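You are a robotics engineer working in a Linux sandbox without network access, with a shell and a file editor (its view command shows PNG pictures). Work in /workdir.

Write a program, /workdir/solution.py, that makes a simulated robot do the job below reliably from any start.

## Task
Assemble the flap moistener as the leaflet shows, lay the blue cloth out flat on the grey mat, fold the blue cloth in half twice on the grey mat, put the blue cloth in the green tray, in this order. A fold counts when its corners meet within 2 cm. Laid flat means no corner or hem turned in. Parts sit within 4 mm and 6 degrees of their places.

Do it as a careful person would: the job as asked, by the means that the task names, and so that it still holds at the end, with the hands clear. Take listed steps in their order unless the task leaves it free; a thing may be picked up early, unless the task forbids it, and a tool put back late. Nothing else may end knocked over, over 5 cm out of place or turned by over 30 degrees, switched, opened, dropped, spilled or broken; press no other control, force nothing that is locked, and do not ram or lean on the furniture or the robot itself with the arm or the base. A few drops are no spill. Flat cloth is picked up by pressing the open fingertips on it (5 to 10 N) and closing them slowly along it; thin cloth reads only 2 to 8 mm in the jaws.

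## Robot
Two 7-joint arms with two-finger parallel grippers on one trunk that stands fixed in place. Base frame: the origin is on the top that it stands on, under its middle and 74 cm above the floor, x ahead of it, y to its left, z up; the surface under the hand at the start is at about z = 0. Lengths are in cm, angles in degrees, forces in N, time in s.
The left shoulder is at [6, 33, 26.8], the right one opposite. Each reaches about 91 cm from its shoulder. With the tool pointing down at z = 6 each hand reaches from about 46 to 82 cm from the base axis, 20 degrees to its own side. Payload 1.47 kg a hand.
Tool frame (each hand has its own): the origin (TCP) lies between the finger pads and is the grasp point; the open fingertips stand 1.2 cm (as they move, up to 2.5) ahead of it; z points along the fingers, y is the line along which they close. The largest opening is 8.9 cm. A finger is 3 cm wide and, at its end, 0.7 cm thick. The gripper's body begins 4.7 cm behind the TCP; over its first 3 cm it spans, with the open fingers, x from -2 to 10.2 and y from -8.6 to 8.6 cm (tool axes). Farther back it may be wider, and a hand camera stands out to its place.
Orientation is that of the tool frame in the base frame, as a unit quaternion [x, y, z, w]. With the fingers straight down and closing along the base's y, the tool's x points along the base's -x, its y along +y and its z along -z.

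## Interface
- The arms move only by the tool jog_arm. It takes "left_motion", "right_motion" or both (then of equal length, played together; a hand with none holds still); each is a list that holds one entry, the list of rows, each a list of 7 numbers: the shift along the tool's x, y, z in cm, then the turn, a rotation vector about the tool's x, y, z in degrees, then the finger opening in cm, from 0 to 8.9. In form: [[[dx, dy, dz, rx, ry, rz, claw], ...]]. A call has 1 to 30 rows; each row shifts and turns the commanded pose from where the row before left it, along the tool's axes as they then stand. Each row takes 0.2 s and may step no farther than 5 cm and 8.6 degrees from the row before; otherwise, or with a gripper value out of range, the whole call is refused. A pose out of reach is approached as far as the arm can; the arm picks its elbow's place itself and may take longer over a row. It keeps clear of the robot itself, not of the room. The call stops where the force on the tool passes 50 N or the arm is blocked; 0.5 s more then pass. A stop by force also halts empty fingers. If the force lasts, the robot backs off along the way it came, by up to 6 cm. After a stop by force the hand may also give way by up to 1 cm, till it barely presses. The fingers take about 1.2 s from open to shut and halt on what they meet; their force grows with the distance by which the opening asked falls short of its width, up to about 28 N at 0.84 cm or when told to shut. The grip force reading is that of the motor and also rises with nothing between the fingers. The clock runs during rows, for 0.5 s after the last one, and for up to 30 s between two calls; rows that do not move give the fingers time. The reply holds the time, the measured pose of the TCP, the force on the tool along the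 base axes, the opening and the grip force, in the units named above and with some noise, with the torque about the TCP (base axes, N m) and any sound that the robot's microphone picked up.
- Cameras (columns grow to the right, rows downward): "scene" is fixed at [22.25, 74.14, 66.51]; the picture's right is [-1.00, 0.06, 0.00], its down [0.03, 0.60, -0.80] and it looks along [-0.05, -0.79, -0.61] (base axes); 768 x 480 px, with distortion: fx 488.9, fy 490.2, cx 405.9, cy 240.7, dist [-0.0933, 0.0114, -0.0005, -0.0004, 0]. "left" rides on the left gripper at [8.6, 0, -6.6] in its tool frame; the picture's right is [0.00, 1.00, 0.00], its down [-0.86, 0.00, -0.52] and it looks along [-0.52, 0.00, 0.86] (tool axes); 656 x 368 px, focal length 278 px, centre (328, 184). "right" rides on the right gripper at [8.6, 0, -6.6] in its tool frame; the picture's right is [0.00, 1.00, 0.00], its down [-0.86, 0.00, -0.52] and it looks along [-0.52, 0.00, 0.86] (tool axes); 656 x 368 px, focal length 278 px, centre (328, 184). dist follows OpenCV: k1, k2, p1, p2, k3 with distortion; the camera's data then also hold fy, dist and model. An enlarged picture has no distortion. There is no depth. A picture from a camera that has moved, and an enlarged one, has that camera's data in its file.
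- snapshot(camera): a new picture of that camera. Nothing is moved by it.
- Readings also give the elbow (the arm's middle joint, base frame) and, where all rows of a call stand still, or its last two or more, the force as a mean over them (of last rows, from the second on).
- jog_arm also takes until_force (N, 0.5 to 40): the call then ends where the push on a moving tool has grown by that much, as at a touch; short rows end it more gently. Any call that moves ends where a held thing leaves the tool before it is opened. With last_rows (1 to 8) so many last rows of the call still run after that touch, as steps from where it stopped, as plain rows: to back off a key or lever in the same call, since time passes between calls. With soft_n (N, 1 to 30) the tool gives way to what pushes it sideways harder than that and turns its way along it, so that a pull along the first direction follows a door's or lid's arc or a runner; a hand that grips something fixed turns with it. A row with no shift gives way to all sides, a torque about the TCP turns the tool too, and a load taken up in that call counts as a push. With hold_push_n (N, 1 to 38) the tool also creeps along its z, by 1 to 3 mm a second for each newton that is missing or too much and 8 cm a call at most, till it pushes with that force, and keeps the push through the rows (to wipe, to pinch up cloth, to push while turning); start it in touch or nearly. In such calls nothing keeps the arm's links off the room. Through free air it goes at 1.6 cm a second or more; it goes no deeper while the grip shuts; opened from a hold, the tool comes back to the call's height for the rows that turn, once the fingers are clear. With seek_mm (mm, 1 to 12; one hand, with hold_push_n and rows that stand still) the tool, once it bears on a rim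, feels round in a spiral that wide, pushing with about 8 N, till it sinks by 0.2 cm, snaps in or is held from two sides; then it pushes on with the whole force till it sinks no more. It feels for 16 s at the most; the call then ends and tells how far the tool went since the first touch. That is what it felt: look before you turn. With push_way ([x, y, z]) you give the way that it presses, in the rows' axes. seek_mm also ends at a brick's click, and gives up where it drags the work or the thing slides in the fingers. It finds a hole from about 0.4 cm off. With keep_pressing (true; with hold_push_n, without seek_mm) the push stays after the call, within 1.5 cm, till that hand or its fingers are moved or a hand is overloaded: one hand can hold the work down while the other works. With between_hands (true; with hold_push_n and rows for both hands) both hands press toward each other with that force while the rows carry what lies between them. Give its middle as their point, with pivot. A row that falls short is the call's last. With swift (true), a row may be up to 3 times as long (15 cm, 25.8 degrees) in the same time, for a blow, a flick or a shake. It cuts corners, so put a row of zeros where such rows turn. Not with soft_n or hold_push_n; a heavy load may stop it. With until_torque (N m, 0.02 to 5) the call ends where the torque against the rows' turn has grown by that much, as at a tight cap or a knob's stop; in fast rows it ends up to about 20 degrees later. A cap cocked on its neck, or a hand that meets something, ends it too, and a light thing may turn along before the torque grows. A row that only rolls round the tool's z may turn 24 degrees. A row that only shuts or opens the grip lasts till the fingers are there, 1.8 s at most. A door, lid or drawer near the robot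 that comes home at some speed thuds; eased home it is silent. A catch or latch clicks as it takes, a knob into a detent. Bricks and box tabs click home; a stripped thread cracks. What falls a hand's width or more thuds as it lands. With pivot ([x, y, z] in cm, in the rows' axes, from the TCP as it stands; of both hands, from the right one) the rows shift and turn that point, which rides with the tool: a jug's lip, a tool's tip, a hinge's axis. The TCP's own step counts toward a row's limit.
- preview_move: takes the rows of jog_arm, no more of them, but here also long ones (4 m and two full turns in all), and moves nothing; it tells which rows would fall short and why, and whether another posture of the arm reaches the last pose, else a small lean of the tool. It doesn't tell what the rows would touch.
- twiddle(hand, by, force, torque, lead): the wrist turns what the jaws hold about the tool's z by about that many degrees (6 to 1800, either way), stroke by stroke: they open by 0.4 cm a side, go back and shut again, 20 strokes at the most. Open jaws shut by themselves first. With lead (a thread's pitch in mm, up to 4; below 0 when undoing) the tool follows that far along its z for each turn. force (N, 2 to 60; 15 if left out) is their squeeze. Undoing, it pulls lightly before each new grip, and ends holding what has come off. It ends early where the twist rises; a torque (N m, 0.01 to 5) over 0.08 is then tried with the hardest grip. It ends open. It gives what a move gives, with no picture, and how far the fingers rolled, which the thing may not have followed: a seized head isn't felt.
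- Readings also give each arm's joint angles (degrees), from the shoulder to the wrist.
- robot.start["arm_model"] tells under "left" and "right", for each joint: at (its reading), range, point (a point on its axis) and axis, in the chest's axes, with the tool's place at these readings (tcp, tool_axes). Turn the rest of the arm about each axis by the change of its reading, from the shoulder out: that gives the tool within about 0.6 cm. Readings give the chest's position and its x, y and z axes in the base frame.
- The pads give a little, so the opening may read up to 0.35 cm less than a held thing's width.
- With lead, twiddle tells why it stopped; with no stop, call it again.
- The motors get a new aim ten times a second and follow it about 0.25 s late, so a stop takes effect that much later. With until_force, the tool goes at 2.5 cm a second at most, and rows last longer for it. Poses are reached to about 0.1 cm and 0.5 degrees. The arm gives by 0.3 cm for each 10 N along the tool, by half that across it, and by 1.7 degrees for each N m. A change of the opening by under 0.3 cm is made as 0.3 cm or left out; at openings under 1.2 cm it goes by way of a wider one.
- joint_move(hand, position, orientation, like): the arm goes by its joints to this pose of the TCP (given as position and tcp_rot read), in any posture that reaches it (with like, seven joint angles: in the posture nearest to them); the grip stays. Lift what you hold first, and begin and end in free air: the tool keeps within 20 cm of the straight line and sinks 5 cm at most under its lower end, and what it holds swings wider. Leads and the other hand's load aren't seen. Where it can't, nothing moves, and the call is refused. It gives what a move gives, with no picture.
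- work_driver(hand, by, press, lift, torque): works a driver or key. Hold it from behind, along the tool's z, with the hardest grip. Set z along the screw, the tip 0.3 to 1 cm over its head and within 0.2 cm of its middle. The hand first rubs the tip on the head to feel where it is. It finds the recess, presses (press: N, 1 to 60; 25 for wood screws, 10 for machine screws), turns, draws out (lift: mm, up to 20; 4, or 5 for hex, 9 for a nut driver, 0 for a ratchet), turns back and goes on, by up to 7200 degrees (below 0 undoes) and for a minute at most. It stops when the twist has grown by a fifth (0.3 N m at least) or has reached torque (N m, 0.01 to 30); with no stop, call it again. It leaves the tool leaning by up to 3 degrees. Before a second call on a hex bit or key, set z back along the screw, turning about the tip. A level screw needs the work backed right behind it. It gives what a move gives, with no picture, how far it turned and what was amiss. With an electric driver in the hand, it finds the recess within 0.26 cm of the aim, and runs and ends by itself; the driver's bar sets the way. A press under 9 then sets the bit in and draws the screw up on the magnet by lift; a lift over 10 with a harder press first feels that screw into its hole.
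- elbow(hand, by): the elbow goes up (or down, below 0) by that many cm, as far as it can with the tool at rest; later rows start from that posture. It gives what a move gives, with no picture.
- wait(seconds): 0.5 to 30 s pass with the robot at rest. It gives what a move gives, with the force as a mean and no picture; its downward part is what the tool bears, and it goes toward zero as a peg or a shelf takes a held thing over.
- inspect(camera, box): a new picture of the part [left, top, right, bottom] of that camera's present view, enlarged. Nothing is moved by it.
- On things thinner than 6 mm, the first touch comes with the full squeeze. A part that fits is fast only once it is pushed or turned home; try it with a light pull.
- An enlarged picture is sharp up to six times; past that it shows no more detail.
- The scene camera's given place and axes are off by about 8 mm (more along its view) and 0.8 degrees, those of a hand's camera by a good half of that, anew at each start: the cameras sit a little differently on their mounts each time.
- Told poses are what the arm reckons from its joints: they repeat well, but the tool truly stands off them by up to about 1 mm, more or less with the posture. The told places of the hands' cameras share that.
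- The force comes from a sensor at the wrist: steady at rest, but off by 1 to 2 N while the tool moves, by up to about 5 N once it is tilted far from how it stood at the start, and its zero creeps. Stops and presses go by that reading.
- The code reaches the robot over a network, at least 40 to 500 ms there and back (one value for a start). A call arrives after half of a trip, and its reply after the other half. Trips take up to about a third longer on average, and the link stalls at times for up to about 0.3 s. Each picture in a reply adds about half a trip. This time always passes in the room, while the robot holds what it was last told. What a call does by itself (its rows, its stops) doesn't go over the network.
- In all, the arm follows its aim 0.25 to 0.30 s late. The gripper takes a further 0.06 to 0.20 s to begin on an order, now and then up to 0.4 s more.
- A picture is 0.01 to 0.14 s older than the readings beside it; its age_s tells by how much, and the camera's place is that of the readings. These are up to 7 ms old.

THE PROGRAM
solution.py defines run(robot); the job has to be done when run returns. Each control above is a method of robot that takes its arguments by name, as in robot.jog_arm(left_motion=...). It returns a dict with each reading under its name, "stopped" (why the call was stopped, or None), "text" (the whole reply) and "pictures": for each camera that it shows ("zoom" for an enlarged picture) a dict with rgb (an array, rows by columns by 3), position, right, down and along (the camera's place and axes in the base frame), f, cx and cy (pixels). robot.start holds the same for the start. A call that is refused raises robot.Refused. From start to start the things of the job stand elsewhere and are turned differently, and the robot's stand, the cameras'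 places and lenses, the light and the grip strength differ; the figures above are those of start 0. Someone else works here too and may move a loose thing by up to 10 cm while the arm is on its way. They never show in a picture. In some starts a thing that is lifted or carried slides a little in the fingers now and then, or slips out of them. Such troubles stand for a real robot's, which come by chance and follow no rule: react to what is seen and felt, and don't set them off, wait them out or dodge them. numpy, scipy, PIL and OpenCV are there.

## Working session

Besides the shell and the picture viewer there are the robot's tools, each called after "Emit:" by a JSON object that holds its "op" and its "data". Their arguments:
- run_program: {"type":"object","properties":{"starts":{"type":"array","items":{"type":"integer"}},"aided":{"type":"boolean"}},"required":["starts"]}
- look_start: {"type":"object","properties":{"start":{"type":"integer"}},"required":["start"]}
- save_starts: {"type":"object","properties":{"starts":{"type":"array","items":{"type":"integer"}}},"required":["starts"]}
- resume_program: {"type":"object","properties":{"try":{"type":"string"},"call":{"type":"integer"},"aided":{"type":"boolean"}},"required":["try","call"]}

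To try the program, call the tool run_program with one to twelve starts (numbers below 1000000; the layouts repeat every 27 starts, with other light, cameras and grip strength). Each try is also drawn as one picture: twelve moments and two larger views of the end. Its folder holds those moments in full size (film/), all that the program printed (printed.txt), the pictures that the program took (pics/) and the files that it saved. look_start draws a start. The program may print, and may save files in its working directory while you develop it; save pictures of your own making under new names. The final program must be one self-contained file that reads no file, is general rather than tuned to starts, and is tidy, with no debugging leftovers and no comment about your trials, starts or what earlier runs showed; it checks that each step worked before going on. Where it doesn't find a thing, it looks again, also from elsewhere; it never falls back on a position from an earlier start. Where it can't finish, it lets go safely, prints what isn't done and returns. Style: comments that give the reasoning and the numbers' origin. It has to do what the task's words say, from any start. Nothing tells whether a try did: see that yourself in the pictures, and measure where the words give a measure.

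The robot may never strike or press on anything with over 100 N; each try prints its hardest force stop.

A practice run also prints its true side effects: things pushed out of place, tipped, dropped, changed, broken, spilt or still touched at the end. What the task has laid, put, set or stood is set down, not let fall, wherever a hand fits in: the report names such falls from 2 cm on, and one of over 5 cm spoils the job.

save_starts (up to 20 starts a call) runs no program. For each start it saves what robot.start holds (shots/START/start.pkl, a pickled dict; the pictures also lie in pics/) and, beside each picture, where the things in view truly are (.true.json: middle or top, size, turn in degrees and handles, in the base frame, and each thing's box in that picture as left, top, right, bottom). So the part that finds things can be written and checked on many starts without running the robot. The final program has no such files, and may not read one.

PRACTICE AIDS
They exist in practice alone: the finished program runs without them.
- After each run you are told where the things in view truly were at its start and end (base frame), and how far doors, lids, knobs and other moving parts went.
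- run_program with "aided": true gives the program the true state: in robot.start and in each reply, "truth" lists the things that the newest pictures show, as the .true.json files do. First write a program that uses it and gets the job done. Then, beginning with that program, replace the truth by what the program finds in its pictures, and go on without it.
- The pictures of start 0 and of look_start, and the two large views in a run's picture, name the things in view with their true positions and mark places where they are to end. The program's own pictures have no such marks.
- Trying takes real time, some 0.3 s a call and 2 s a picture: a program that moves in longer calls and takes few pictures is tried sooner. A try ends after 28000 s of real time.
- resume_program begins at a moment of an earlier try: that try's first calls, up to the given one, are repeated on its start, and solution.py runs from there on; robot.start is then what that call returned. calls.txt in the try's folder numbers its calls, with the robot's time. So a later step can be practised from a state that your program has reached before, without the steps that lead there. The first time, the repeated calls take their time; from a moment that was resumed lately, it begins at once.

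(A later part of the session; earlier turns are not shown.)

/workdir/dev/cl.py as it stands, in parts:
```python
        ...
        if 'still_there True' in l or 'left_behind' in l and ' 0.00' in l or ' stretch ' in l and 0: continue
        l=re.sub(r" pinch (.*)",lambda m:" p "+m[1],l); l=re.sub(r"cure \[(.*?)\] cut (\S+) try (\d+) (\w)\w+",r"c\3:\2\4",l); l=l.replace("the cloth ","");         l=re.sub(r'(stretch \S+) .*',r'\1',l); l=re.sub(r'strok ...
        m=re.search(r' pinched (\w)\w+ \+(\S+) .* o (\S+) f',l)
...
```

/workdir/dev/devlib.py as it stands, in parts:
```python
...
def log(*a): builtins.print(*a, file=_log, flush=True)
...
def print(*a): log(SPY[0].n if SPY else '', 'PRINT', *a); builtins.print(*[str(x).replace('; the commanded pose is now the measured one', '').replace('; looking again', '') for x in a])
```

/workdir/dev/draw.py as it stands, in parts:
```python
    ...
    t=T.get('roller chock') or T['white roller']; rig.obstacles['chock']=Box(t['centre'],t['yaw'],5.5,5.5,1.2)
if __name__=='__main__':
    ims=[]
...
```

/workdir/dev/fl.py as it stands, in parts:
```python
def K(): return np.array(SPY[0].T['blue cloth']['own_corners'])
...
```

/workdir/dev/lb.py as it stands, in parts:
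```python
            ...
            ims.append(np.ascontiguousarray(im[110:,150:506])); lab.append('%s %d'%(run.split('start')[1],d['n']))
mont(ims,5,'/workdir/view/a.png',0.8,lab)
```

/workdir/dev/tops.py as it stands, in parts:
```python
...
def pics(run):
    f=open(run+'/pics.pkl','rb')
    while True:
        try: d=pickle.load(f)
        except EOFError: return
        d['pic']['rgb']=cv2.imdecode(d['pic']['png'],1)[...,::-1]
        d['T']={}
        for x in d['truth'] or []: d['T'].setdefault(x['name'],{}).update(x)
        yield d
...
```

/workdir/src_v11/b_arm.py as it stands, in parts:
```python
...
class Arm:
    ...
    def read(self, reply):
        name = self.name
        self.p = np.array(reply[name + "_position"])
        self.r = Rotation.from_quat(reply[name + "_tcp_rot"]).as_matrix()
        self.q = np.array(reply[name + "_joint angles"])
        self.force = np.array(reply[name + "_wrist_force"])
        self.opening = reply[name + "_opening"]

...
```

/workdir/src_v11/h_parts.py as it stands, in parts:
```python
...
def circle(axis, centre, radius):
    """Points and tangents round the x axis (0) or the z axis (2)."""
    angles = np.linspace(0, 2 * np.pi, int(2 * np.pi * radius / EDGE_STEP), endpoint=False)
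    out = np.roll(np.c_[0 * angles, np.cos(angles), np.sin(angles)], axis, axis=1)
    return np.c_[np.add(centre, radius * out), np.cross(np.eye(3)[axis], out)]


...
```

```bash
cd /workdir/dev; cat clothlog.py full.py tail.py devlib.py | cut -c1-220
```

```text
def tc(tag):
    s = SPY[0]; t = s.T.get('blue cloth')
    if t: log(s.n, tag, 'truth', t['own_corners'], t['lies_open'], t['top_z'])
def _look(s, a, r):
    tc('look'); q = r.quad()
    pickle.dump(dict(n=SPY[0].n, loop=r.loop, corners=[(c.xy, c.angle) for c in r.corners], truth=SPY[0].T.get('blue cloth')), OUTS); OUTS.flush()
    return 'area %.2f long %.0f sides %s cut %s over %.1f hems %s' % (r.area / CLOTH_SIDE ** 2, dist(*[c.xy for c in r.ends()]), sides_of(q), np.array([-r.depth(c) for c in q]), s.overhang(q), [round(h[0], 2) for h in r.
OUTS = open('outs.pkl', 'wb')
_wrap(ClothHands, 'look', _look)
_wrap(Spreader, 'stretch', lambda s, a, r: '%.1f %s %s' % (r, s.arms[0].force, s.arms[1].force))
_wrap(Spreader, 'spread', lambda s, a, r: '%s %s %s' % (round(a[3].width), a[4], r))
_wrap(Spreader, 'trail', lambda s, a, r: '')
_rel = ClothHands.release
def _release(s, *a):
    log(SPY[0].n, 'release', *['%s %s %d %.2f' % (x.name[0], x.tips(), side_of(x.r), x.opening) for x in a[0]]); _rel(s, *a)
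ClothHands.release = _release
def cloth_job(robot):
    robot = Spy(robot); rig = Rig(robot)
    mat, views = survey(rig)
    pickle.dump({h: rig.arms[h].mount for h in HANDS}, open('mounts.pkl', 'wb'))
    tray = find_tray(rig, views)
    job = Assembly(rig, mat, views)
    b = patch(views, navy, 0.9, 3.3, 70)
    pickle.dump((mat, rig.obstacles.keys().__repr__()), open('mat.pkl', 'wb'))
    pickle.dump({n: (type(o).__name__, o.__dict__) for n, o in rig.obstacles.items()}, open('room.pkl', 'wb'))
    return rig, Folder(rig, mat, b.centre), tray
_wrap(ClothHands, 'pinch', lambda s, a, r: ' '.join('%s %.2f' % (x.name[0], x.opening) for x in a[0]))
_wrap(ClothHands, 'slide', lambda s, a, r: '%s -> %s by %.0f' % (a[0].centre.round(), a[1].round(), a[2]))
_wrap(ClothHands, 'cure', lambda s, a, r: '%s cut %.1f %s' % (a[1].round(), -a[0].depth(a[1]), r))
def Kc(): return np.array(SPY[0].T['blue cloth']['own_corners'])
def report(tag, folds):
    if 'blue cloth' not in SPY[0].T: return
    k = Kc(); D = np.linalg.norm(k[:, None] - k[None], axis=2); X = np.linalg.norm(k[:, None, :2] - k[None, :, :2], axis=2)
    if folds == 2: log('  ##', tag, 'D %.1f xy %.1f' % (D.max(), X.max()))
    elif folds == 1:
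        ps = min((((0, 1), (2, 3)), ((0, 3), (1, 2))), key=lambda ps: D[ps[0]] + D[ps[1]]); log('  ##', tag, 'D', *['%.1f (xy %.1f)' % (D[p], X[p]) for p in ps])
_l2 = ClothHands.look
def _look2(s, *a):
    r = _l2(s, *a)
    if getattr(s, 'ways', None): report('folds %d carried %d ways %s misfit %.1f' % (len(s.ways), s.carried, [round(heading(w)) for w in s.ways], s.misfit(r)), len(s.ways))
    return r
ClothHands.look = _look2
_wrap(Folder, 'fold', lambda s, a, r: 'toward %.0f lean %s' % (heading(a[3]), [np.round(np.degrees(a[1][7][x][1][:2, 2] @ np.array([a[3], left_of(a[3])]).T * -1)) for x in s.arms]))
_wrap(Folder, 'carry', lambda s, a, r: '')
_wrap(Folder, 'halve', lambda s, a, r: 'bed %s %d' % (a[3][1][1].round(), a[3][1][2]))
_wrap(ClothHands, 'stroke', lambda s, a, r: 'K %s' % r if s.ways else None)
_wrap(Folder, 'plan_next', lambda s, a, r: None if a[2] != -2.5 or sys._getframe(2).f_code.co_name != 'step' else '%.2f' % r[0])
import sys
_wrap(ClothHands, 'draw', lambda s, a, r: str(r))
_wrap(ClothHands, 'gather', lambda s, a, r: None if len(a[3]) > 1 else 'again %.2f' % a[0].opening)
_wrap(Folder, 'take_up', lambda s, a, r: ' '.join('%.2f' % x.opening for x in a[2]))
_wrap(Rig, 'raise_elbow', lambda s, a, r: '%s q %s' % (a[0].name, a[0].q.round()))
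_wrap(Folder, 'left_behind', lambda s, a, r: '%s z %s' % (r, Kc()[:, 2]) if 'blue cloth' in SPY[0].T else str(r))
_l3 = ClothHands.look
def _look3(s, *a):
    o = _l3(s, *a)
    if o.area / CLOTH_SIDE ** 2 > 0.88 and 'blue cloth' in SPY[0].T:
        K = Kc(); st = []
        for j in range(4):
            q = min(o.quad(), key=lambda q: dist(q, K[j, :2])); cut, i, z = -o.depth(q), (K[j, :2] - q) @ unit(o.centre - q), K[j, 2]
            kind = 'ok' if cut < 1.05 and i < 1.6 else 'under' if z < 0.2 and i > 2.2 else 'up' if z >= 0.2 and i > cut + 0.4 else 'pleat'
            if kind != 'ok': st.append('%d:%s %.1f/%.1f/%.1f' % (j, kind, cut, i, z))
        log('  ## flat', *st)
    return o
ClothHands.look = _look3
_survey = survey
def survey(rig):
    mat, views = _survey(rig); RIG.append((rig, mat))
    pickle.dump({h: rig.arms[h].mount for h in HANDS}, open('mounts.pkl', 'wb'))
    return mat, views
RIG = []
_pa = Folder.put_away
def _put_away(s):
    pickle.dump((s.mat, ''), open('mat.pkl', 'wb'))
    pickle.dump({n: (type(o).__name__, o.__dict__) for n, o in s.rig.obstacles.items()}, open('room.pkl', 'wb'))
    log(SPY[0].n, 'CLOTH BEGINS', SPY[0].last['time_s']); _pa(s)
Folder.put_away = _put_away
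_run = run
def run(robot):
    _run(Spy(robot))
run = guarded(run)
# ---- DEV ONLY ----
import builtins, pickle, time
_log = open('log.txt', 'w')
np.set_printoptions(precision=2, suppress=True, linewidth=200)
def log(*a): builtins.print(*a, file=_log, flush=True)
CAP = 720
class Spy:
    def __init__(s, robot):
        s._r = robot; s.start = robot.start; s.Refused = robot.Refused; s.T = {}; s.n = 0; s.calls = open('spy.txt', 'w'); s.t0 = time.time(); s.note(robot.start); s.pics = []
        s.keep('start', robot.start); SPY.append(s)
    def note(s, r):
        for x in r.get('truth', []): s.T.setdefault(x['name'], {}).update(x)
        if 'left_position' in r: s.last = r
    def keep(s, tag, r):
        for c, p in r.get('pictures', {}).items():
            q = {k: v for k, v in p.items() if k != 'rgb'}; q['png'] = cv2.imencode('.png', p['rgb'][..., ::-1])[1]
            s.pics[:] = s.pics[-1:]; s.pics.append(dict(n=s.n, tag=tag, cam=c, pic=q, truth=r.get('truth'), read={k: v for k, v in s.last.items() if k.startswith(('left_', 'right_', 'time'))}))
            pickle.dump(s.pics[-1], open('pics.pkl', 'ab'))
    def __getattr__(s, name):
        f = getattr(s._r, name)
        def call(**k):
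            s.n += 1
            if s.n > CAP: raise RuntimeError('cap')
            try: r = f(**k)
            except s._r.Refused as e:
                builtins.print(s.n, name, 'REFUSED', e, file=s.calls, flush=True); raise
            s.note(r); s.keep(k.get('camera', name), r)
            hs = [h for h in HANDS if h + '_motion' in k or k.get('hand') == h]
            o = {a: b for a, b in k.items() if not a.endswith('_motion') and a not in ('position', 'orientation', 'like', 'hand')}
            msg = [x[:170] for x in r['text'].split('\n') if 'left_position' in r and not x.startswith(('left_', 'right_', 'chest', 'time_s')) and 'joints allow' not in x]
            builtins.print(s.n, '%.0f' % (time.time() - s.t0), r.get('time_s', ''), name, o, *['%s%d p%s f%s o%s q%s' % (h[0].upper(), len(k[h + '_motion'][0]) if h + '_motion' in k else 0, r[h + '_position'], r[h + '_wr
            return r
        return call
def truth_obstacles(rig, T):
    for n, x in T.items():
        if 'centre' in x and 'size' in x and 'cloth' not in n:
            sz = x['size'] if n != 'white roller' else [3.8, 8.8, 4.2]
            rig.obstacles[n] = Box(x['centre'][:2], x['yaw'], sz[0], sz[1], x['foot_top_z'][1])
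    if 'grey mat' in T and 'moistener leaflet' in T:
        m = np.array(T['grey mat']['top'][:2]); n = way(T['grey mat']['yaw'] + 90)
        if n @ (np.array(T['moistener leaflet']['centre'][:2]) - m) < 0: n = -n
        rig.obstacles['wall'] = Wall(m + 48.5 * n, n)
def cam_pose(eye, side, lean=0.0):
    r = hand_down(side, CAMERA_LEAN - lean)
    return np.asarray(eye, float) - r @ CAMERA_AT, r
def guarded(f):
    def run(robot):
        try: f(robot)
        except Exception as e:
            import traceback; log(traceback.format_exc()[-1200:]); builtins.print('EXC', repr(e)[:100])
    return run

def _wrap(cls, name, show):
    f = getattr(cls, name)
    def g(self, *a, **k):
        t0 = time.process_time(); r = f(self, *a, **k); m = show(self, a, r)
        if m is not None: log(SPY[0].n, name, m, '(%.0fs)' % (time.process_time() - t0) if time.process_time() - t0 > 3 else '')
        return r
    setattr(cls, name, g)
SPY = []
FITS = open('fits.pkl', 'wb')
def _fit(s, a, r):
    p = s.part; pts = s.edges(np.zeros(6))[0] @ p.r.T + p.p; u = s.view.project(pts)
    pickle.dump(dict(n=SPY[0].n, name=p.name, share=s.share, u=u, shown=s.view.shows(u)), FITS); FITS.flush()
    return '%s %.2f %s yaw %.1f tilt %.1f moved %s' % (p.name, s.share, p.p, p.yaw, np.degrees(np.arccos(min(p.r[2, 2], 1))), (p.middle() - s.middle) @ s.axes)
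_wrap(Fit, 'adopt', _fit)
_wrap(Assembly, 'take', lambda s, a, r: '%s %s pitch %s open %s' % (a[0].name, r[0].name, r[1], r[0].opening))
_wrap(Assembly, 'insert', lambda s, a, r: '%s %s' % (a[1].name, r))
_wrap(Assembly, 'in_place', lambda s, a, r: '%s %s %s' % (a[0].name, r, (a[0].p - s.seat_of(a[0])) @ s.bearer(a[0]).r))
_wrap(Assembly, 'slide', lambda s, a, r: '%s %s %s' % (a[0].name, a[1:], r))
_wrap(Assembly, 'make_room', lambda s, a, r: '')
_wrap(Assembly, 'hunt', lambda s, a, r: a[0].name)
def print(*a): log(SPY[0].n if SPY else '', 'PRINT', *a); builtins.print(*[str(x).replace('; the commanded pose is now the measured one', '').replace('; looking again', '') for x in a])
```

```bash
cd /workdir/dev; cat > tl.py <<'EOF'
import sys, glob, re
for pat in sys.argv[1:]:
  for d in sorted(glob.glob('/workdir/runs/%s*' % pat), key=lambda d: int(d.split('start')[1])):
    try: L = open(d + '/log.txt').read().split('\n')
    except OSError: continue
    out, on = [], False
    for l in L:
        w = l.split()
        if 'CLOTH BEGINS' in l: on = True; out.append('@' + w[0]); continue
        if not on or not w: continue
        if w[0] == '##':
            if w[1] == 'flat': out.append('{' + ','.join(x[:4] for x in w[2::2]) + '}' if len(w) > 2 else '{}')
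            elif w[2] == '1': out.append('<m%s %s>' % (w[w.index('misfit') + 1], '/'.join(re.findall(r'xy ([\d.]+)', l))))
            else: out.append('<<m%s xy%s>>' % (w[w.index('misfit') + 1], w[-1]))
            continue
        if len(w) < 2: continue
        k = w[1]
        if k == 'look' and w[2] == 'area': out.append('%d' % round(100 * float(w[3])))
        elif k == 'trail': out.append('TR')
        elif k == 'spread': out.append({'28': 'SQ', '38': 'TRI'}[w[2]] + ('!' if w[3] == 'True' else '') if w[4] == 'True' else '-')
        elif k == 'stretch': out.append('s%.0f' % float(w[2]))
        elif k == 'cure': out.append('c' if 'True' in l else 'c?')
        elif k in ('slide',): out.append('sl')
        elif k in ('halve', 'fold', 'carry', 'draw'): out.append('%s@%s' % (k.upper(), w[0]))
        elif k == 'stroke': out.append('K')
        elif k == 'PRINT':
            t = ' '.join(w[2:]).replace('cloth: the ', '').replace('; looking again', '').replace('cloth ', '')
            out.append('[%s %s]' % (w[0], t[:32]))
    print(d.split('/')[-1], ' '.join(out))
EOF
python3 tl.py 096
```

```text
096_start2 @125 26 TR 42 s32 TRI 52 s30 SQ 68 s23 SQ 76 s27 SQ 87 - TR 40 s37 TRI 48 s23 SQ 96 {1:up,3:pl} c c 99 {3:pl} c 99 {} sl 100 {} HALVE@318 51 <m0.3 0.5/1.0> sl 52 <m0.7 0.6/1.1> sl 52 <m0.6 0.6/1.0> FOLD@350 24 <<m1.6 xy3.5>> K 27 <<m2.2 xy2.0>> [371 right arm cannot reach its aim] 43 TR 35 TR 40 s30 TRI 44 [435 cloth: stopped in row 6 (left ha] 34 [455 left arm cannot reach its aim] 21 TR 28 [498 right arm cannot reach its aim] 27 TR 42 s31 TRI 42 s27 SQ 90 {1:up} s21 SQ! 78 s28 SQ 97 {1:un,3:pl} c c 98 {} sl 100 {} HALVE@642 51 <m0.4 0.4/0.6> sl 51 <m0.6 0.6/0.8> FOLD@667 25 <<m0.4 xy2.7>> K 27 <<m1.4 xy2.0>> CARRY@694 25 <<m2.4 xy6.1>> TR 26
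096_start3 @232 22 TR 64 s33 TRI 40 TR 44 s38 TRI 46 s23 SQ 48 s22 SQ 51 s26 SQ 51 s25 SQ 51 TR 40 [413 right arm cannot reach its aim] 37 TR 32 TR 34 TR 36 s38 [484 hands have no room to lay the cl] 31 [505 right arm cannot reach its aim] 26 - TR 26 TR 38 TR 28 TR 41 [596 cloth: stopped in row 23 (right ] 28 TR 26 TR 45 s31 TRI 47 s31 SQ 52 s24 SQ 94 {1:un,3:up} c c
096_start4 @120 20 TR 39 TR 45 [157 does not come taut] 47 s35 TRI 50 s25 SQ 94 {2:pl,3:pl} s26 SQ! 97 {0:pl,3:up} c c 98 {} sl 101 {} HALVE@267 51 <m0.5 1.1/0.3> FOLD@287 26 <<m1.2 xy2.4>> K 26 <<m1.0 xy2.5>> CARRY@311 24 <<m1.6 xy2.1>> DRAW@319 26 <<m1.6 xy2.6>> sl 25 <<m0.8 xy1.9>> [336 Done.]
096_start6 @124 22 TR 35 s29 TRI 50 s21 SQ 97 {1:up,3:pl} c c 99 {} sl 100 {} sl 101 {} HALVE@228 51 <m0.7 1.1/0.3> sl 51 <m0.5 1.1/0.3> [251 cloth: stopped in row 4 (left ha] 51 <m0.5 1.1/0.5> [270 left arm cannot reach its aim] 40 <<m17.1 xy28.5>> TR 42 TR 40 TR 44 s33 TRI 52 s25 SQ 97 {0:pl,2:pl,3:un} c c c 98 {3:un} c 98 {3:pl} c 98 {3:pl} sl 100 {3:un} c 99 {3:un} c 99 {3:un} s22 SQ! 98 {1:up,3:up} c c c 100 {3:up} c 99 {3:up} sl 101 {3:up} c 101 {3:up} HALVE@518 53 <m1.8 5.6/1.1> s26 SQ 100 {1:pl,3:up} [547 right arm has no free way to [12] 99 {1:pl,3:up} c c c c 101 {3:up} c 100 {3:up} sl 102 {3:up} HALVE@613 49 <m2.1 2.5/1.5> - TR 45 s33 TRI 57 s26 SQ 97 {0:pl,1:pl,3:up} c c c 98 {} sl 100 {} @log(SPY[0].n,
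096_start8 @153 18 [179 left arm cannot reach its aim] 57 s36 TRI 44 [232 cloth: stopped in row 8 (right h] 45 s33 TRI 54 TR 58 s33 TRI 63 s27 SQ 94 {1:un,3:pl} - s25 SQ! 95 {1:up} c 97 {} sl 100 {} HALVE@434 51 <m1.3 2.7/1.4> sl 51 <m1.0 2.8/1.6> FOLD@460 27 <<m1.3 xy20.0>> K 27 <<m1.5 xy20.3>> CARRY@486 27 <<m1.9 xy18.9>> TR 28 TR 27 TR 44 s29 TRI 36 s27 SQ 58 - - TR 60 s33 TRI 44 s20 SQ 91 {0:pl,1:up,3:pl} [643 cloth: stopped in row 3 (left ha] 44 [663 does not come taut] 34 TR 34 TR 49 TR 42 [720 right arm cannot make way] @log(SPY[0].n,
096_start12 @126 22 [139 left arm cannot reach its aim] 59 s35 TRI 46 s23 SQ 88 s25 SQ 97 {1:up,3:pl} c c 98 {3:pl} c 98 {3:pl} c 98 {3:pl} [258 left arm cannot reach its aim] 100 {} HALVE@279 50 <m0.7 6.1/0.8> sl 50 <m0.6 6.0/0.7> FOLD@304 26 <<m1.3 xy7.4>> K 27 <<m1.4 xy8.0>> CARRY@330 25 <<m1.4 xy7.1>> DRAW@337 27 <<m3.2 xy8.4>> TR 34 TR 44 s35 TRI 56 s26 SQ 96 {3:pl} c 96 {3:pl} c 96 {3:pl} s23 SQ! 99 {3:up} c 100 {} sl 101 {} HALVE@467 51 <m1.1 2.0/0.6> sl 52 <m1.1 2.0/0.6> FOLD@496 26 <<m1.9 xy3.0>> TR 62 [533 left arm cannot reach its aim] 45 s34 TRI 52 s22 SQ 94 {1:pl,3:pl} c c c 97 {1:pl} c 68 - s26 SQ 99 {} c 100 {} sl 101 {} sl 100 {} HALVE@681 51 <m0.6 0.3/1.0> sl 51 <m0.7 0.3/0.9> FOLD@707 25 <<m0.3 xy2.3>> K 25 <<m0.4 xy1.6>> @log(SPY[0].n,
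096_start13 @116 22 TR 53 s33 TRI 61 s24 SQ 95 {1:pl,3:un} s25 SQ! 97 {1:pl,2:up,3:pl} c c c c 100 {} c 99 {} sl 101 {} sl 102 {3:up} HALVE@244 52 <m0.4 0.3/0.2> FOLD@263 24 <<m2.8 xy2.2>> TR 43 s35 TRI 45 [306 left arm cannot reach its aim] 66 [327 cloth: stopped in row 7 (left ha] 42 s33 TRI 53 s24 SQ 97 {0:pl,3:up} c c c 99 {} sl 100 {} HALVE@420 51 <m1.1 0.4/1.3> FOLD@440 26 <<m0.3 xy2.6>> K 26 <<m0.3 xy0.9>> CARRY@465 24 <<m1.1 xy4.5>> DRAW@467 sl 26 <<m1.4 xy4.8>> DRAW@481 26 <<m1.7 xy4.5>> sl 27 <<m1.5 xy5.4>> [498 has been moved] 27 <<m1.7 xy5.3>> CARRY@517 28 <<m3.3 xy8.7>> TR 58 s37 TRI 49 s25 SQ 85 s24 SQ 98 {1:pl,2:pl,3:pl} c c c 99 {} sl 101 {} HALVE@647 52 <m1.1 0.9/0.7> FOLD@667 27 <<m1.5 xy1.6>> K 27 <<m1.3 xy1.4>> CARRY@699 24 <<m1.3 xy2.5>> DRAW@706 25 <<m1.8 xy3.0>> [713 has been moved] 26
096_start18 @152 21 TR 75 s32 TRI 43 [234 does not come taut] 43 s32 TRI 46 TR 50 s31 TRI 48 - [312 cloth: stopped in row 23 (left h] 22 TR 44 s32 TRI 59 s24 SQ 92 {1:un,3:up} [408 right arm has no free way to [19] 92 {1:un,3:up} c c 95 {1:un,3:up} c c? 94 {1:un,3:up} - s24 SQ! 94 {1:up,2:pl,3:up} c c [468 right arm has no free way to [30] 97 {1:up,2:pl,3:up} c c c 98 {} sl 101 {2:pl} c 101 {} HALVE@530 51 <m0.8 0.4/0.6> sl 51 <m0.4 0.4/0.6> FOLD@555 24 <<m3.3 xy2.8>> TR 33 TR 38 TR 38 TR 34 [630 cloth: stopped in row 3 (left ha] 33 TR 33 TR 36 [681 cloth: stopped in row 13 (right ] 41 - TR 41
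096_start20 @161 27 TR 52 s35 TRI 39 [206 does not come taut] 59 s34 TRI 46 s23 [249 cloth: stopped in row 5 (right h] 41 s30 TRI 55 TR 55 s29 TRI 44 [328 cloth: stopped in row 25 (right ] 47 s30 TRI 44 TR 42 s29 TRI 59 [385 right arm has no free way to [55] 58 s31 SQ 78 TR 43 s35 TRI 47 s24 SQ 71 s22 SQ 94 {0:up,1:pl,2:pl,3:un} c c c c 98 {1:pl,3:un} c c 98 {1:pl,3:un} s22 SQ! 81 [547 does not come taut] 48 s33 TRI 51 s22 SQ 95 {0:up,1:pl,2:pl,3:un} c c c c 98 {1:pl,3:un} c c 98 {1:pl,3:un} c c 98 {1:pl,3:un} s24 SQ! 99 {3:up} c 99 {3:up} c 99 {3:up} sl 100 {3:up} HALVE@709 51 <m0.5 1.2/0.5> sl
096_start22 @155 23 TR 57 s36 TRI 43 s23 SQ 97 {1:up} c c 97 {1:pl,3:pl} c c 98 {} sl 100 {} HALVE@301 50 <m0.4 2.4/0.3> sl 51 <m0.4 2.3/0.3> sl 51 <m0.4 2.4/0.3> FOLD@337 26 <<m0.5 xy3.0>> K CARRY@357 26 <<m0.7 xy2.6>> DRAW@365 25 <<m1.2 xy2.4>> sl 26 <<m2.1 xy3.7>> TR 34 TR 41 s36 TRI 56 s24 SQ 96 {} c c 97 {} sl 100 {} HALVE@484 50 <m1.5 2.0/2.5> sl 50 <m1.0 2.1/2.6> sl 51 <m1.1 2.0/2.6> [516 left arm cannot reach its aim] 47 <<m15.0 xy28.9>> - TR 31 TR 41 s31 TRI 61 s22 SQ 73 s23 SQ 97 {1:pl,3:up} c c c 99 {} c 99 {} sl 101 {} HALVE@691 47 <m2.4 0.9/3.9> - TR 52
096_start25 @115 23 TR 49 TR 42 s34 TRI 41 s24 SQ 84 [218 does not come taut] 56 - TR 34 s32 TRI 63 [297 does not come taut] 21 [323 right arm cannot reach its aim] 37 [348 right arm has no free way to [22] 37 TR 31 TR 35 s33 TRI 51 [414 cloth: stopped in row 3 (left ha] 52 [439 does not come taut] 15 TR 40 TR 41 TR 39 - TR 44 s35 TRI 54 s25 SQ 89 {1:pl} s25 SQ 97 {0:pl,1:up,2:pl,3:pl} c c c c 99 {} sl 102 {} HALVE@624 51 <m0.7 2.2/0.8> sl 51 <m0.4 2.4/0.7> [646 cloth: stopped in row 7 (left ha] 37 <<m11.5 xy18.4>> TR 61 s38 TRI 43 [710 cloth: stopped in row 4 (left ha]
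096_start26 @109 20 TR 50 s34 TRI 47 s24 SQ 79 s24 SQ 100 {3:un} c 100 {3:un} c 99 {3:un} s25 SQ! 100 {3:up} c 101 {} sl 103 {} HALVE@237 52 <m0.5 1.9/1.5> FOLD@256 25 <<m0.6 xy14.1>> K 26 <<m0.6 xy14.3>> CARRY@280 27 <<m2.1 xy15.8>> TR 26 TR 38 TR 41 TR 39 s25 TRI 51 s24 SQ 81 s26 SQ 97 {1:pl,3:pl} c c 98 {1:pl} c 98 {1:pl} sl 100 {1:un} HALVE@428 50 <m0.3 0.9/2.0> sl 51 <m0.6 0.9/1.9> [451 cloth: stopped in row 4 (left ha] 51 <m0.4 0.9/1.9> FOLD@474 27 <<m1.9 xy18.3>> TR 46 s38 TRI 51 s25 SQ 91 {3:up} s24 SQ! 97 {1:pl,2:up,3:pl} c c c 99 {} sl 101 {} HALVE@588 51 <m0.5 0.9/0.4> sl 52 <m0.5 0.9/0.5> FOLD@614 26 <<m0.9 xy1.2>> K 26 <<m0.8 xy1.0>> sl 26 <<m0.6 xy1.0>> CARRY@659 28 <<m2.8 xy6.7>> TR 61 s33 TRI 61 s26 SQ 87
```

```bash
cd /workdir/runs; for x in 4:157 8:663 18:234 20:206 20:547 25:218 25:297 25:439; do s=${x%:*}; n=${x#*:}; echo "== $x"; awk -v a=$((n-4)) -v b=$n '$1>=a && $1<=b' 096_start$s/spy.txt | sed -E 's/ q\[[^]]*\]//g; s/jog_arm //; s/; the commanded pose is now the measured one//' | cut -c1-250; done
```

```text
== 4:157
153 428  snapshot {'camera': 'right'}
154 434 287.0 {'hold_push_n': 9} L11 p[43.16, 32.14, 2.62] f[-0.4, 2.0, 7.4] o0.2
155 441 289.9 {'hold_push_n': 9} R11 p[34.8, 2.94, 2.68] f[-0.3, -2.7, 9.1] o0.24
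156 454 294.3 {} L18 p[59.5, 20.43, 27.91] f[-0.4, 0.0, -0.1] o0.16 R18 p[38.74, -0.45, 27.98] f[0.2, -0.5, -0.7] o0.24
157 461 296.5 {'until_force': 2.5} L11 p[61.97, 22.85, 27.96] f[-0.6, -0.1, 0.0] o0.0 R11 p[36.29, -2.84, 27.96] f[0.3, -0.4, -0.5] o0.24 stopped in row 9 (left hand): the held thing left the tool
== 8:663
659 2261  snapshot {'camera': 'right'}
660 2268 1478.7 {'hold_push_n': 9} L11 p[24.42, 14.62, 2.61] f[-1.6, 3.1, 11.6] o1.04 hardest press of base, trunk or arm so far: 290 N stops so far: 2, the hardest at 291 N
661 2276 1482.1 {'hold_push_n': 9} R11 p[28.49, -11.21, 2.6] f[0.1, 1.3, 4.0] o0.28 hardest press of base, trunk or arm so far: 290 N stops so far: 2, the hardest at 291 N
662 2288 1486.2 {} L17 p[11.3, 7.8, 28.26] f[-0.5, 0.1, -0.4] o1.04 R17 p[10.65, -17.26, 28.26] f[-0.5, 1.2, 0.9] o0.28 hardest press of base, trunk or arm so far: 290 N stops so far: 2, the hardest at 291 N
663 2298 1490.4 {'until_force': 2.5} L17 p[11.33, 14.6, 28.22] f[-0.7, 0.3, -0.2] o0.0 R17 p[10.66, -24.05, 28.23] f[-0.9, 1.3, 0.5] o0.28 hardest press of base, trunk or arm so far: 290 N stops so far: 2, the hardest at 291 N stopped in row 17 (left
== 18:234
230 627 428.7 {} L2 p[7.59, 3.08, 32.71] f[2.0, -0.9, -0.3] o0.23 R2 p[21.43, -10.35, 32.13] f[-1.6, 2.1, -0.1] o0.23 stops so far: 1, the hardest at 57 N
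231 630 429.9 {'until_force': 2.5} L25 p[7.45, 3.28, 32.77] f[0.9, -0.3, 0.0] o0.23 R25 p[21.6, -10.47, 32.1] f[-0.8, 1.3, -0.3] o0.23 stops so far: 1, the hardest at 57 N stopped in row 3 (right hand): the force on the tool changed by as much as was
232 633 431.1 {'until_force': 2.5} L24 p[7.33, 3.35, 32.78] f[2.4, -1.3, 0.1] o0.23 R24 p[21.67, -10.52, 32.16] f[-2.0, 2.2, -0.3] o0.23 stops so far: 1, the hardest at 57 N stopped in row 2 (right hand): the force on the tool changed by as much as w
233 637 432.4 {'until_force': 2.5} L24 p[7.28, 3.41, 32.81] f[1.7, -1.0, 0.3] o0.23 R24 p[21.77, -10.68, 32.13] f[-1.6, 2.0, 0.1] o0.23 stops so far: 1, the hardest at 57 N stopped in row 2 (right hand): the force on the tool changed by as much as wa
234 639 433.6 {'until_force': 2.5} L24 p[7.23, 3.52, 32.79] f[2.2, -1.3, -0.1] o0.23 R24 p[21.85, -10.71, 32.12] f[-1.9, 2.3, -0.1] o0.23 stops so far: 1, the hardest at 57 N stopped in row 3 (right hand): the force on the tool changed by as much as 
== 20:206
202 553  snapshot {'camera': 'right'}
203 562 416.7 {'hold_push_n': 9} L11 p[31.57, 38.16, 2.77] f[1.9, 1.1, 8.5] o0.43
204 572 419.8 {'hold_push_n': 9} R11 p[33.1, 19.67, 2.61] f[-2.1, -1.7, 9.7] o0.15
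205 586 424.5 {} L14 p[62.58, 35.83, 32.01] f[-0.5, 0.0, 0.2] o0.25 R14 p[61.59, 17.31, 32.26] f[0.0, 0.4, -0.1] o0.09
206 592 426.9 {'until_force': 2.5} L26 p[62.66, 38.19, 32.03] f[-0.5, -0.1, 0.2] o0.25 R26 p[61.58, 15.01, 32.24] f[0.0, 0.2, 0.3] o0.0 stopped in row 8 (left hand): the force on the tool changed by as much as was asked; the commanded pose now lies o
== 20:547
543 2067  snapshot {'camera': 'right'}
544 2074 1332.4 {'hold_push_n': 9} L11 p[31.77, 38.58, 2.77] f[-2.4, 2.9, 10.4] o0.19
545 2081 1335.5 {'hold_push_n': 9} R11 p[33.4, 14.2, 2.61] f[-1.2, -1.1, 8.3] o0.15
546 2092 1339.5 {} L15 p[62.36, 38.45, 31.96] f[-0.4, 1.0, 0.0] o0.19 R15 p[61.13, 15.47, 31.87] f[-0.1, 0.8, -0.6] o0.09
547 2096 1341.3 {'until_force': 2.5} L20 p[62.31, 40.67, 32.06] f[-0.9, 1.2, 0.2] o0.19 R20 p[61.08, 13.3, 31.99] f[-0.3, 0.8, -0.2] o0.0 stopped in row 6 (right hand): the held thing left the tool
== 25:218
214 671  snapshot {'camera': 'right'}
215 676 449.6 {'hold_push_n': 9} L11 p[40.36, -7.84, 2.62] f[2.1, 1.7, 8.8] o0.2
216 684 452.6 {'hold_push_n': 9} R11 p[27.62, -28.01, 2.6] f[-4.8, -4.1, 23.0] o0.2
217 696 456.3 {} L14 p[21.05, 8.55, 32.3] f[0.3, 0.3, -0.2] o0.2 R14 p[4.54, -7.53, 32.28] f[-0.1, -0.3, -0.8] o0.2
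218 701 458.6 {'until_force': 2.5} L20 p[22.69, 10.12, 32.31] f[0.5, 0.5, -0.4] o0.2 R20 p[2.95, -9.17, 32.22] f[-0.2, 0.2, -0.3] o0.0 stopped in row 8 (left hand): the force on the tool changed by as much as was asked; the commanded pose now lies on
== 25:297
293 1008 662.0 {} L16 p[20.81, 8.55, 32.42] f[0.6, 0.2, 0.2] o0.2 R16 p[5.06, -7.19, 32.28] f[0.0, -0.6, 0.1] o0.24
294 1013 664.5 {'until_force': 2.5} L21 p[22.74, 10.48, 32.47] f[0.7, 0.4, 0.3] o0.09 R21 p[3.11, -9.17, 32.34] f[-0.5, -0.6, -0.6] o0.24 stopped in row 9 (left hand): the force on the tool changed by as much as was asked; the commanded pose now lies
295 1020 668.0 {'until_force': 2.5} L14 p[26.77, 14.45, 32.52] f[0.7, 0.2, -0.1] o0.09 R14 p[-0.82, -13.17, 32.29] f[-0.4, -0.5, -0.2] o0.24
296 1021 669.1 {'until_force': 2.5} L1 p[26.96, 14.78, 32.52] f[0.6, 0.0, 0.1] o0.09 R1 p[-1.11, -13.42, 32.3] f[-0.3, -0.4, -0.3] o0.24
297 1023 670.0 {'until_force': 2.5} L1 p[27.33, 15.07, 32.51] f[0.4, -0.3, 0.2] o0.09 R1 p[-1.42, -13.73, 32.35] f[-0.3, -0.3, -0.1] o0.24
== 25:439
435 1503 1007.4 {'until_force': 2.5} L1 p[55.93, -14.45, 32.49] f[0.3, 0.5, 0.2] o0.09 R1 p[27.89, -43.01, 32.16] f[-0.3, -0.4, -0.3] o0.29
436 1505 1008.5 elbow {'by': 25} L0 p[55.94, -14.45, 32.48] f[0.2, 0.3, 0.3] o0.09 left hand out of reach, approached as far as the arm can: row 1
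437 1507 1009.4 {'until_force': 2.5} L1 p[56.15, -14.15, 32.44] f[0.4, 0.5, 0.2] o0.09 R1 p[27.5, -43.29, 32.14] f[-0.3, -1.0, -0.7] o0.29
438 1509 1010.5 elbow {'by': 25} L0 p[56.16, -14.13, 32.47] f[0.2, 0.6, 0.3] o0.09 left hand out of reach, approached as far as the arm can: row 1
439 1511 1011.5 {'until_force': 2.5} L1 p[56.47, -13.91, 32.5] f[0.2, 0.4, 0.3] o0.09 R1 p[27.28, -43.59, 32.13] f[-0.1, -0.7, -0.5] o0.29
```

```bash
cd /workdir/runs; grep -h "PRINT cloth: stopped" 096_*/log.txt | sed -E 's/; the commanded pose is now the measured one//; s/; looking again//; s/PRINT cloth: //' | cut -c1-200; grep -h " pinch " 096_*/log.txt | awk '{print $4; if (NF>5) print $6}' | sort | uniq -c | awk '{printf "%s:%s ", $2, $1}'
```

```text
327 stopped in row 7 (left hand): the held thing left the tool
312 stopped in row 23 (left hand): the force on the tool passed its limit at 52 N (the readings are from after the stop) (hand on the other arm)
630 stopped in row 3 (left hand): the held thing left the tool
681 stopped in row 13 (right hand): the held thing left the tool
435 stopped in row 6 (left hand): the held thing left the tool
249 stopped in row 5 (right hand): the held thing left the tool
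328 stopped in row 25 (right hand): the held thing left the tool
414 stopped in row 3 (left hand): the held thing left the tool
646 stopped in row 7 (left hand): the arm was blocked (forearm on something outside)
710 stopped in row 4 (left hand): the held thing left the tool
451 stopped in row 4 (left hand): the held thing left the tool
596 stopped in row 23 (right hand): the held thing left the tool
251 stopped in row 4 (left hand): the held thing left the tool
232 stopped in row 8 (right hand): the held thing left the tool
643 stopped in row 3 (left hand): the held thing left the tool
0.00:2 0.15:9 0.16:12 0.19:7 0.20:32 0.21:23 0.23:43 0.24:54 0.25:12 0.27:21 0.28:36 0.29:45 0.31:7 0.32:26 0.33:11 0.35:2 0.36:25 0.37:9 0.39:4 0.40:15 0.41:3 0.43:3 0.44:3 0.48:7 0.52:2 0.53:1 0.59:1 0.60:4 0.64:1 0.65:1 0.68:2 0.69:2 0.75:2 0.76:2 0.77:2 0.79:1 0.80:2 0.81:1 0.84:1 0.85:1 0.87:2 0.89:1 0.95:1 1.04:1 
```

```bash
cd /workdir/dev; cat quarters.py | cut -c1-250 | head -40; cat ../src/f_cloth_see.py | sed -n 95,169p; grep -n "^def \|^class \|    def " ../src/d_camera.py ../src/a_head.py | cut -d: -f3- | cut -c1-110
```

```text
import sys, pickle, glob, re, numpy as np
sys.path.insert(0,'/workdir/dev')
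import types
src=''.join(open(f).read() for f in sorted(glob.glob('/workdir/src/[a-y]_*.py')))
exec(src)
np.set_printoptions(precision=1, suppress=True, linewidth=200)
for run in sorted(glob.glob('/workdir/runs/%s_start*'%sys.argv[1])):
    try: L=open(run+'/log.txt').read().split('\n')
    except: continue
    info={}
    n=None
    for l in L:
        m=re.match(r'(\d+) look area',l)
        if m: n=int(m[1])
        m=re.search(r'## folds (\d) carried (\d) ways \[(.*?)\]',l)
        if m: info[n]=(int(m[1]),int(m[2]),[int(x) for x in m[3].split(',')])
    f=open(run+'/outs.pkl','rb')
    while True:
        try: o=pickle.load(f)
        except EOFError: break
        if o['n'] in info and info[o['n']][0]==2 and o['truth']:
            out=Outline(o['loop']) if 0 else None
            k=np.array(o['truth']['own_corners']); ways=[way(h) for h in info[o['n']][2]]
            loop=o['loop']; rect=cv2.minAreaRect(loop.astype(np.float32)); q=cv2.boxPoints(rect)
            ns=[unit(q[1]-q[0]),unit(q[2]-q[1])]; ns+= [-x for x in ns]
            w=[max(ns,key=lambda v:v@x) for x in ways]
            lo=[np.percentile(loop@x,8) for x in w]
            P=np.c_[k[:,:2]@w[0]-lo[0]-14.2,k[:,:2]@w[1]-lo[1]-14.2,k[:,2]]
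            X=cdist(k[:,:2],k[:,:2]).max()
            print(run[-8:],o['n'],'c%d'%info[o['n']][1],'xy %.1f'%X,' '.join('%d:%s'%(j,P[j]) for j in range(4)))
        count = len(self.loop)
        return self.loop[(first + np.arange((last - first) % count + 1)) % count]

    def depth(self, xy):
        return depth_in(self.loop, xy)

    def hems(self):
        """(doubt, corner, corner) for each stretch of the outline that may be a whole hem."""
        found = []
        for first, last in itertools.permutations(self.corners, 2):
            run = np.vstack([first.xy, self.run(first.index, last.index)[22:-22], last.xy])
            length = np.linalg.norm(np.diff(run, axis=0), axis=1).sum()
            if len(run) > 2 and 19 < dist(first.xy, last.xy) < CLOTH_SIDE + 2 and length < CLOTH_SIDE + 6:
                found.append((max(abs(length - CLOTH_SIDE) - 0.6, 0) / 4 + bulge(run) / 6
                              + (first.oddness() + last.oddness()) / 2
                              + (first.cut + last.cut) / 10, first, last))
        return sorted(found, key=lambda hem: hem[0])

    def ends(self):
        """The two points that lie farthest apart, as corners."""
        spans = np.linalg.norm(self.loop[:, None] - self.loop[None], axis=2)
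        return [Corner(self.loop, index) for index in np.unravel_index(spans.argmax(), spans.shape)]

    def quad(self):
        """The four corners in which the lines along its four sides meet, anticlockwise."""
        box = cv2.boxPoints(cv2.minAreaRect(np.float32(self.loop)))
        box = box if area_of(box) > 0 else box[::-1]
        ends = [int(np.argmin(np.linalg.norm(self.loop - corner, axis=1))) for corner in box]
        runs = [self.run(a, b) for a, b in zip(ends, np.roll(ends, -1))]
        if min(map(len, runs)) < 20:
            return np.array(box, float)
        lines = [line_through(run[len(run) // 10:-len(run) // 10]) for run in runs]
        return np.array([meeting(lines[k - 1], lines[k]) for k in range(4)])


def sides_of(quad):
    return np.linalg.norm(np.roll(quad, -1, axis=0) - quad, axis=1)


def rectangle_at(middle, along, length, width):
    """The corners of a rectangle, anticlockwise."""
    signs = np.array([(-1, -1), (1, -1), (1, 1), (-1, 1)])
    return middle + signs * (length / 2, width / 2) @ np.array([along, left_of(along)])


def cover_of(quad, count):
    """A grid of points over a rectangle, from edge to edge."""
    return np.linspace(np.linspace(quad[0], quad[1], count),
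                       np.linspace(quad[3], quad[2], count), count).reshape(-1, 2)


def normals_of(quad):
    """The directions from a rectangle's middle to its four sides."""
    return [unit(quad[k] + quad[k - 1] - 2 * quad.mean(axis=0)) for k in range(4)]


def trace_cloth(views, centre, reach, level):
    """(outline, whether all of it shows) of the largest blue patch round a point, or (None, False).

    Each place is taken from the first of the views that shows it.
    """
    chart = Chart(centre, reach, reach / 300)
    blue = chart.lay(views[0], navy(views[0]), level)
    for view in views[1:]:
        blue = np.where(np.isnan(blue), chart.lay(view, navy(view), level), blue)
    mask = cv2.morphologyEx(np.uint8(np.nan_to_num(blue) > CLOTH_BLUE), cv2.MORPH_OPEN,
                            np.ones((3, 3), np.uint8))
    contours = cv2.findContours(mask, cv2.RETR_EXTERNAL, cv2.CHAIN_APPROX_NONE)[0]
    contour = max(contours, key=cv2.contourArea, default=None)
    if contour is None or cv2.contourArea(contour) * chart.step ** 2 < 60:
        return None, False
    columns, rows = contour[:, 0].T
    unseen = ndimage.binary_dilation(np.isnan(blue), iterations=3, border_value=1)
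    loop = ndimage.gaussian_filter1d(chart.xy[rows, columns], 1.5, axis=0, mode="wrap")
    return Outline(loop), not unseen[rows, columns].any()
class View:
    def __init__(self, picture, arm, robot_spheres):
    def hide(self, points):
    def pose(self, mount=None):
    def project(self, points, mount=None):
    def rays(self, pixels):
    def on_level(self, pixels, z):
    def sample(self, picture, pixels):
    def shows(self, pixels):
class Chart:
    def __init__(self, centre, half, step):
    def lay(self, view, picture, z):
    def merge(self, views, cue, z):
    def stamp(self, points, weights):
    def peak(self, scores):
def gather(chart_values, kernel):
def rectangle(length, width, z, step, margin=0.0):
def placed(points, pose):
def across_edges(view, points, tangents, reach):
def strongest(offsets, strength):
class Trouble(Exception):
def unit(v):
def dist(a, b):
def wrap(angle, period=360.0):
def heading(v):
def way(angle):
def at(xy, z):
def turn(axis, angle):
def rotvec(matrix):
def from_rotvec(vector):
def hand_down(side, pitch=0.0, roll=0.0):
def side_of(r):
class Box:
    def __init__(self, xy, yaw, length, width, top, bottom=0.0):
    def distance(self, points):
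    def corners(self):
class Wall:
    def __init__(self, xy, normal):
    def distance(self, points):
class Tray(Box):
    def inside(self, points):
    def distance(self, points):
class Board(Box):
    def distance(self, points):
```

```bash
cd /workdir/dev; cat > kview.py <<'EOF'
# kview.py cols px RUN:n,n ... : the pictures of quarter looks, rectified round the cloth, contrast stretched
import sys, pickle, glob, numpy as np, cv2
def load(run):
    f = open(glob.glob('/workdir/runs/%s' % run)[0] + '/pics.pkl', 'rb'); out = []
    while True:
        try: out.append(pickle.load(f))
        except EOFError: return out
def proj(p, X):
    d = X - np.array(p['position']); z = d @ p['along']
    return np.stack([p['cx'] + p['f'] * (d @ p['right']) / z, p['cy'] + p['f'] * (d @ p['down']) / z], -1)
if __name__ == '__main__':
    cols, px = int(sys.argv[1]), int(sys.argv[2]); tiles = []
    for a in sys.argv[3:]:
        run, ns = a.split(':'); P = load(run)
        for n in map(int, ns.split(',')):
            x = [x for x in P if x['n'] <= n and x['truth'] and x['cam'] != 'scene'][-1]; p = x['pic']
            t = [t for t in x['truth'] if t['name'] == 'blue cloth'][0]; K = np.array(t['own_corners'])
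            im = cv2.imdecode(p['png'], 1); c = (np.array(t['centre'][:2]) * 0.6 + 0.4 * K[:, :2].mean(0)); H = 10
            g = np.linspace(-H, H, px); X = np.stack([c[0] - g[:, None] + 0 * g, c[1] - g + 0 * g[:, None], np.full((px, px), 0.8)], -1)
            u = proj(p, X).astype(np.float32); r = cv2.remap(im, u[..., 0], u[..., 1], cv2.INTER_CUBIC)
            m = np.median(r[px // 3:2 * px // 3, px // 3:2 * px // 3].sum(2)); r = np.clip(r * (330 / m), 0, 255).astype(np.uint8)
            for j in np.argsort(K[:, 2]):
                d = K[j] - p['position']; k = np.array(p['position']) + d * (0.8 - p['position'][2]) / d[2]
                cv2.circle(r, (int((c[1] - k[1] + H) / 2 / H * px), int((c[0] - k[0] + H) / 2 / H * px)), 2, (0, 0, 255), -1)
            cv2.putText(r, '%s:%d' % (run[-2:], x['n']), (2, 12), 0, 0.45, (0, 255, 255)); tiles.append(r)
    tiles += [tiles[0] * 0] * (-len(tiles) % cols)
    cv2.imwrite('/workdir/view/a.png', np.vstack([np.hstack(tiles[i:i + cols]) for i in range(0, len(tiles), cols)]))
EOF
python3 kview.py 4 380 096_start12:307,710,719 096_start13:452,680 096_start2:681 096_start26:259,624 096_start4:297,334 096_start22:341 096_start8:463
```

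```text
(no output)
```

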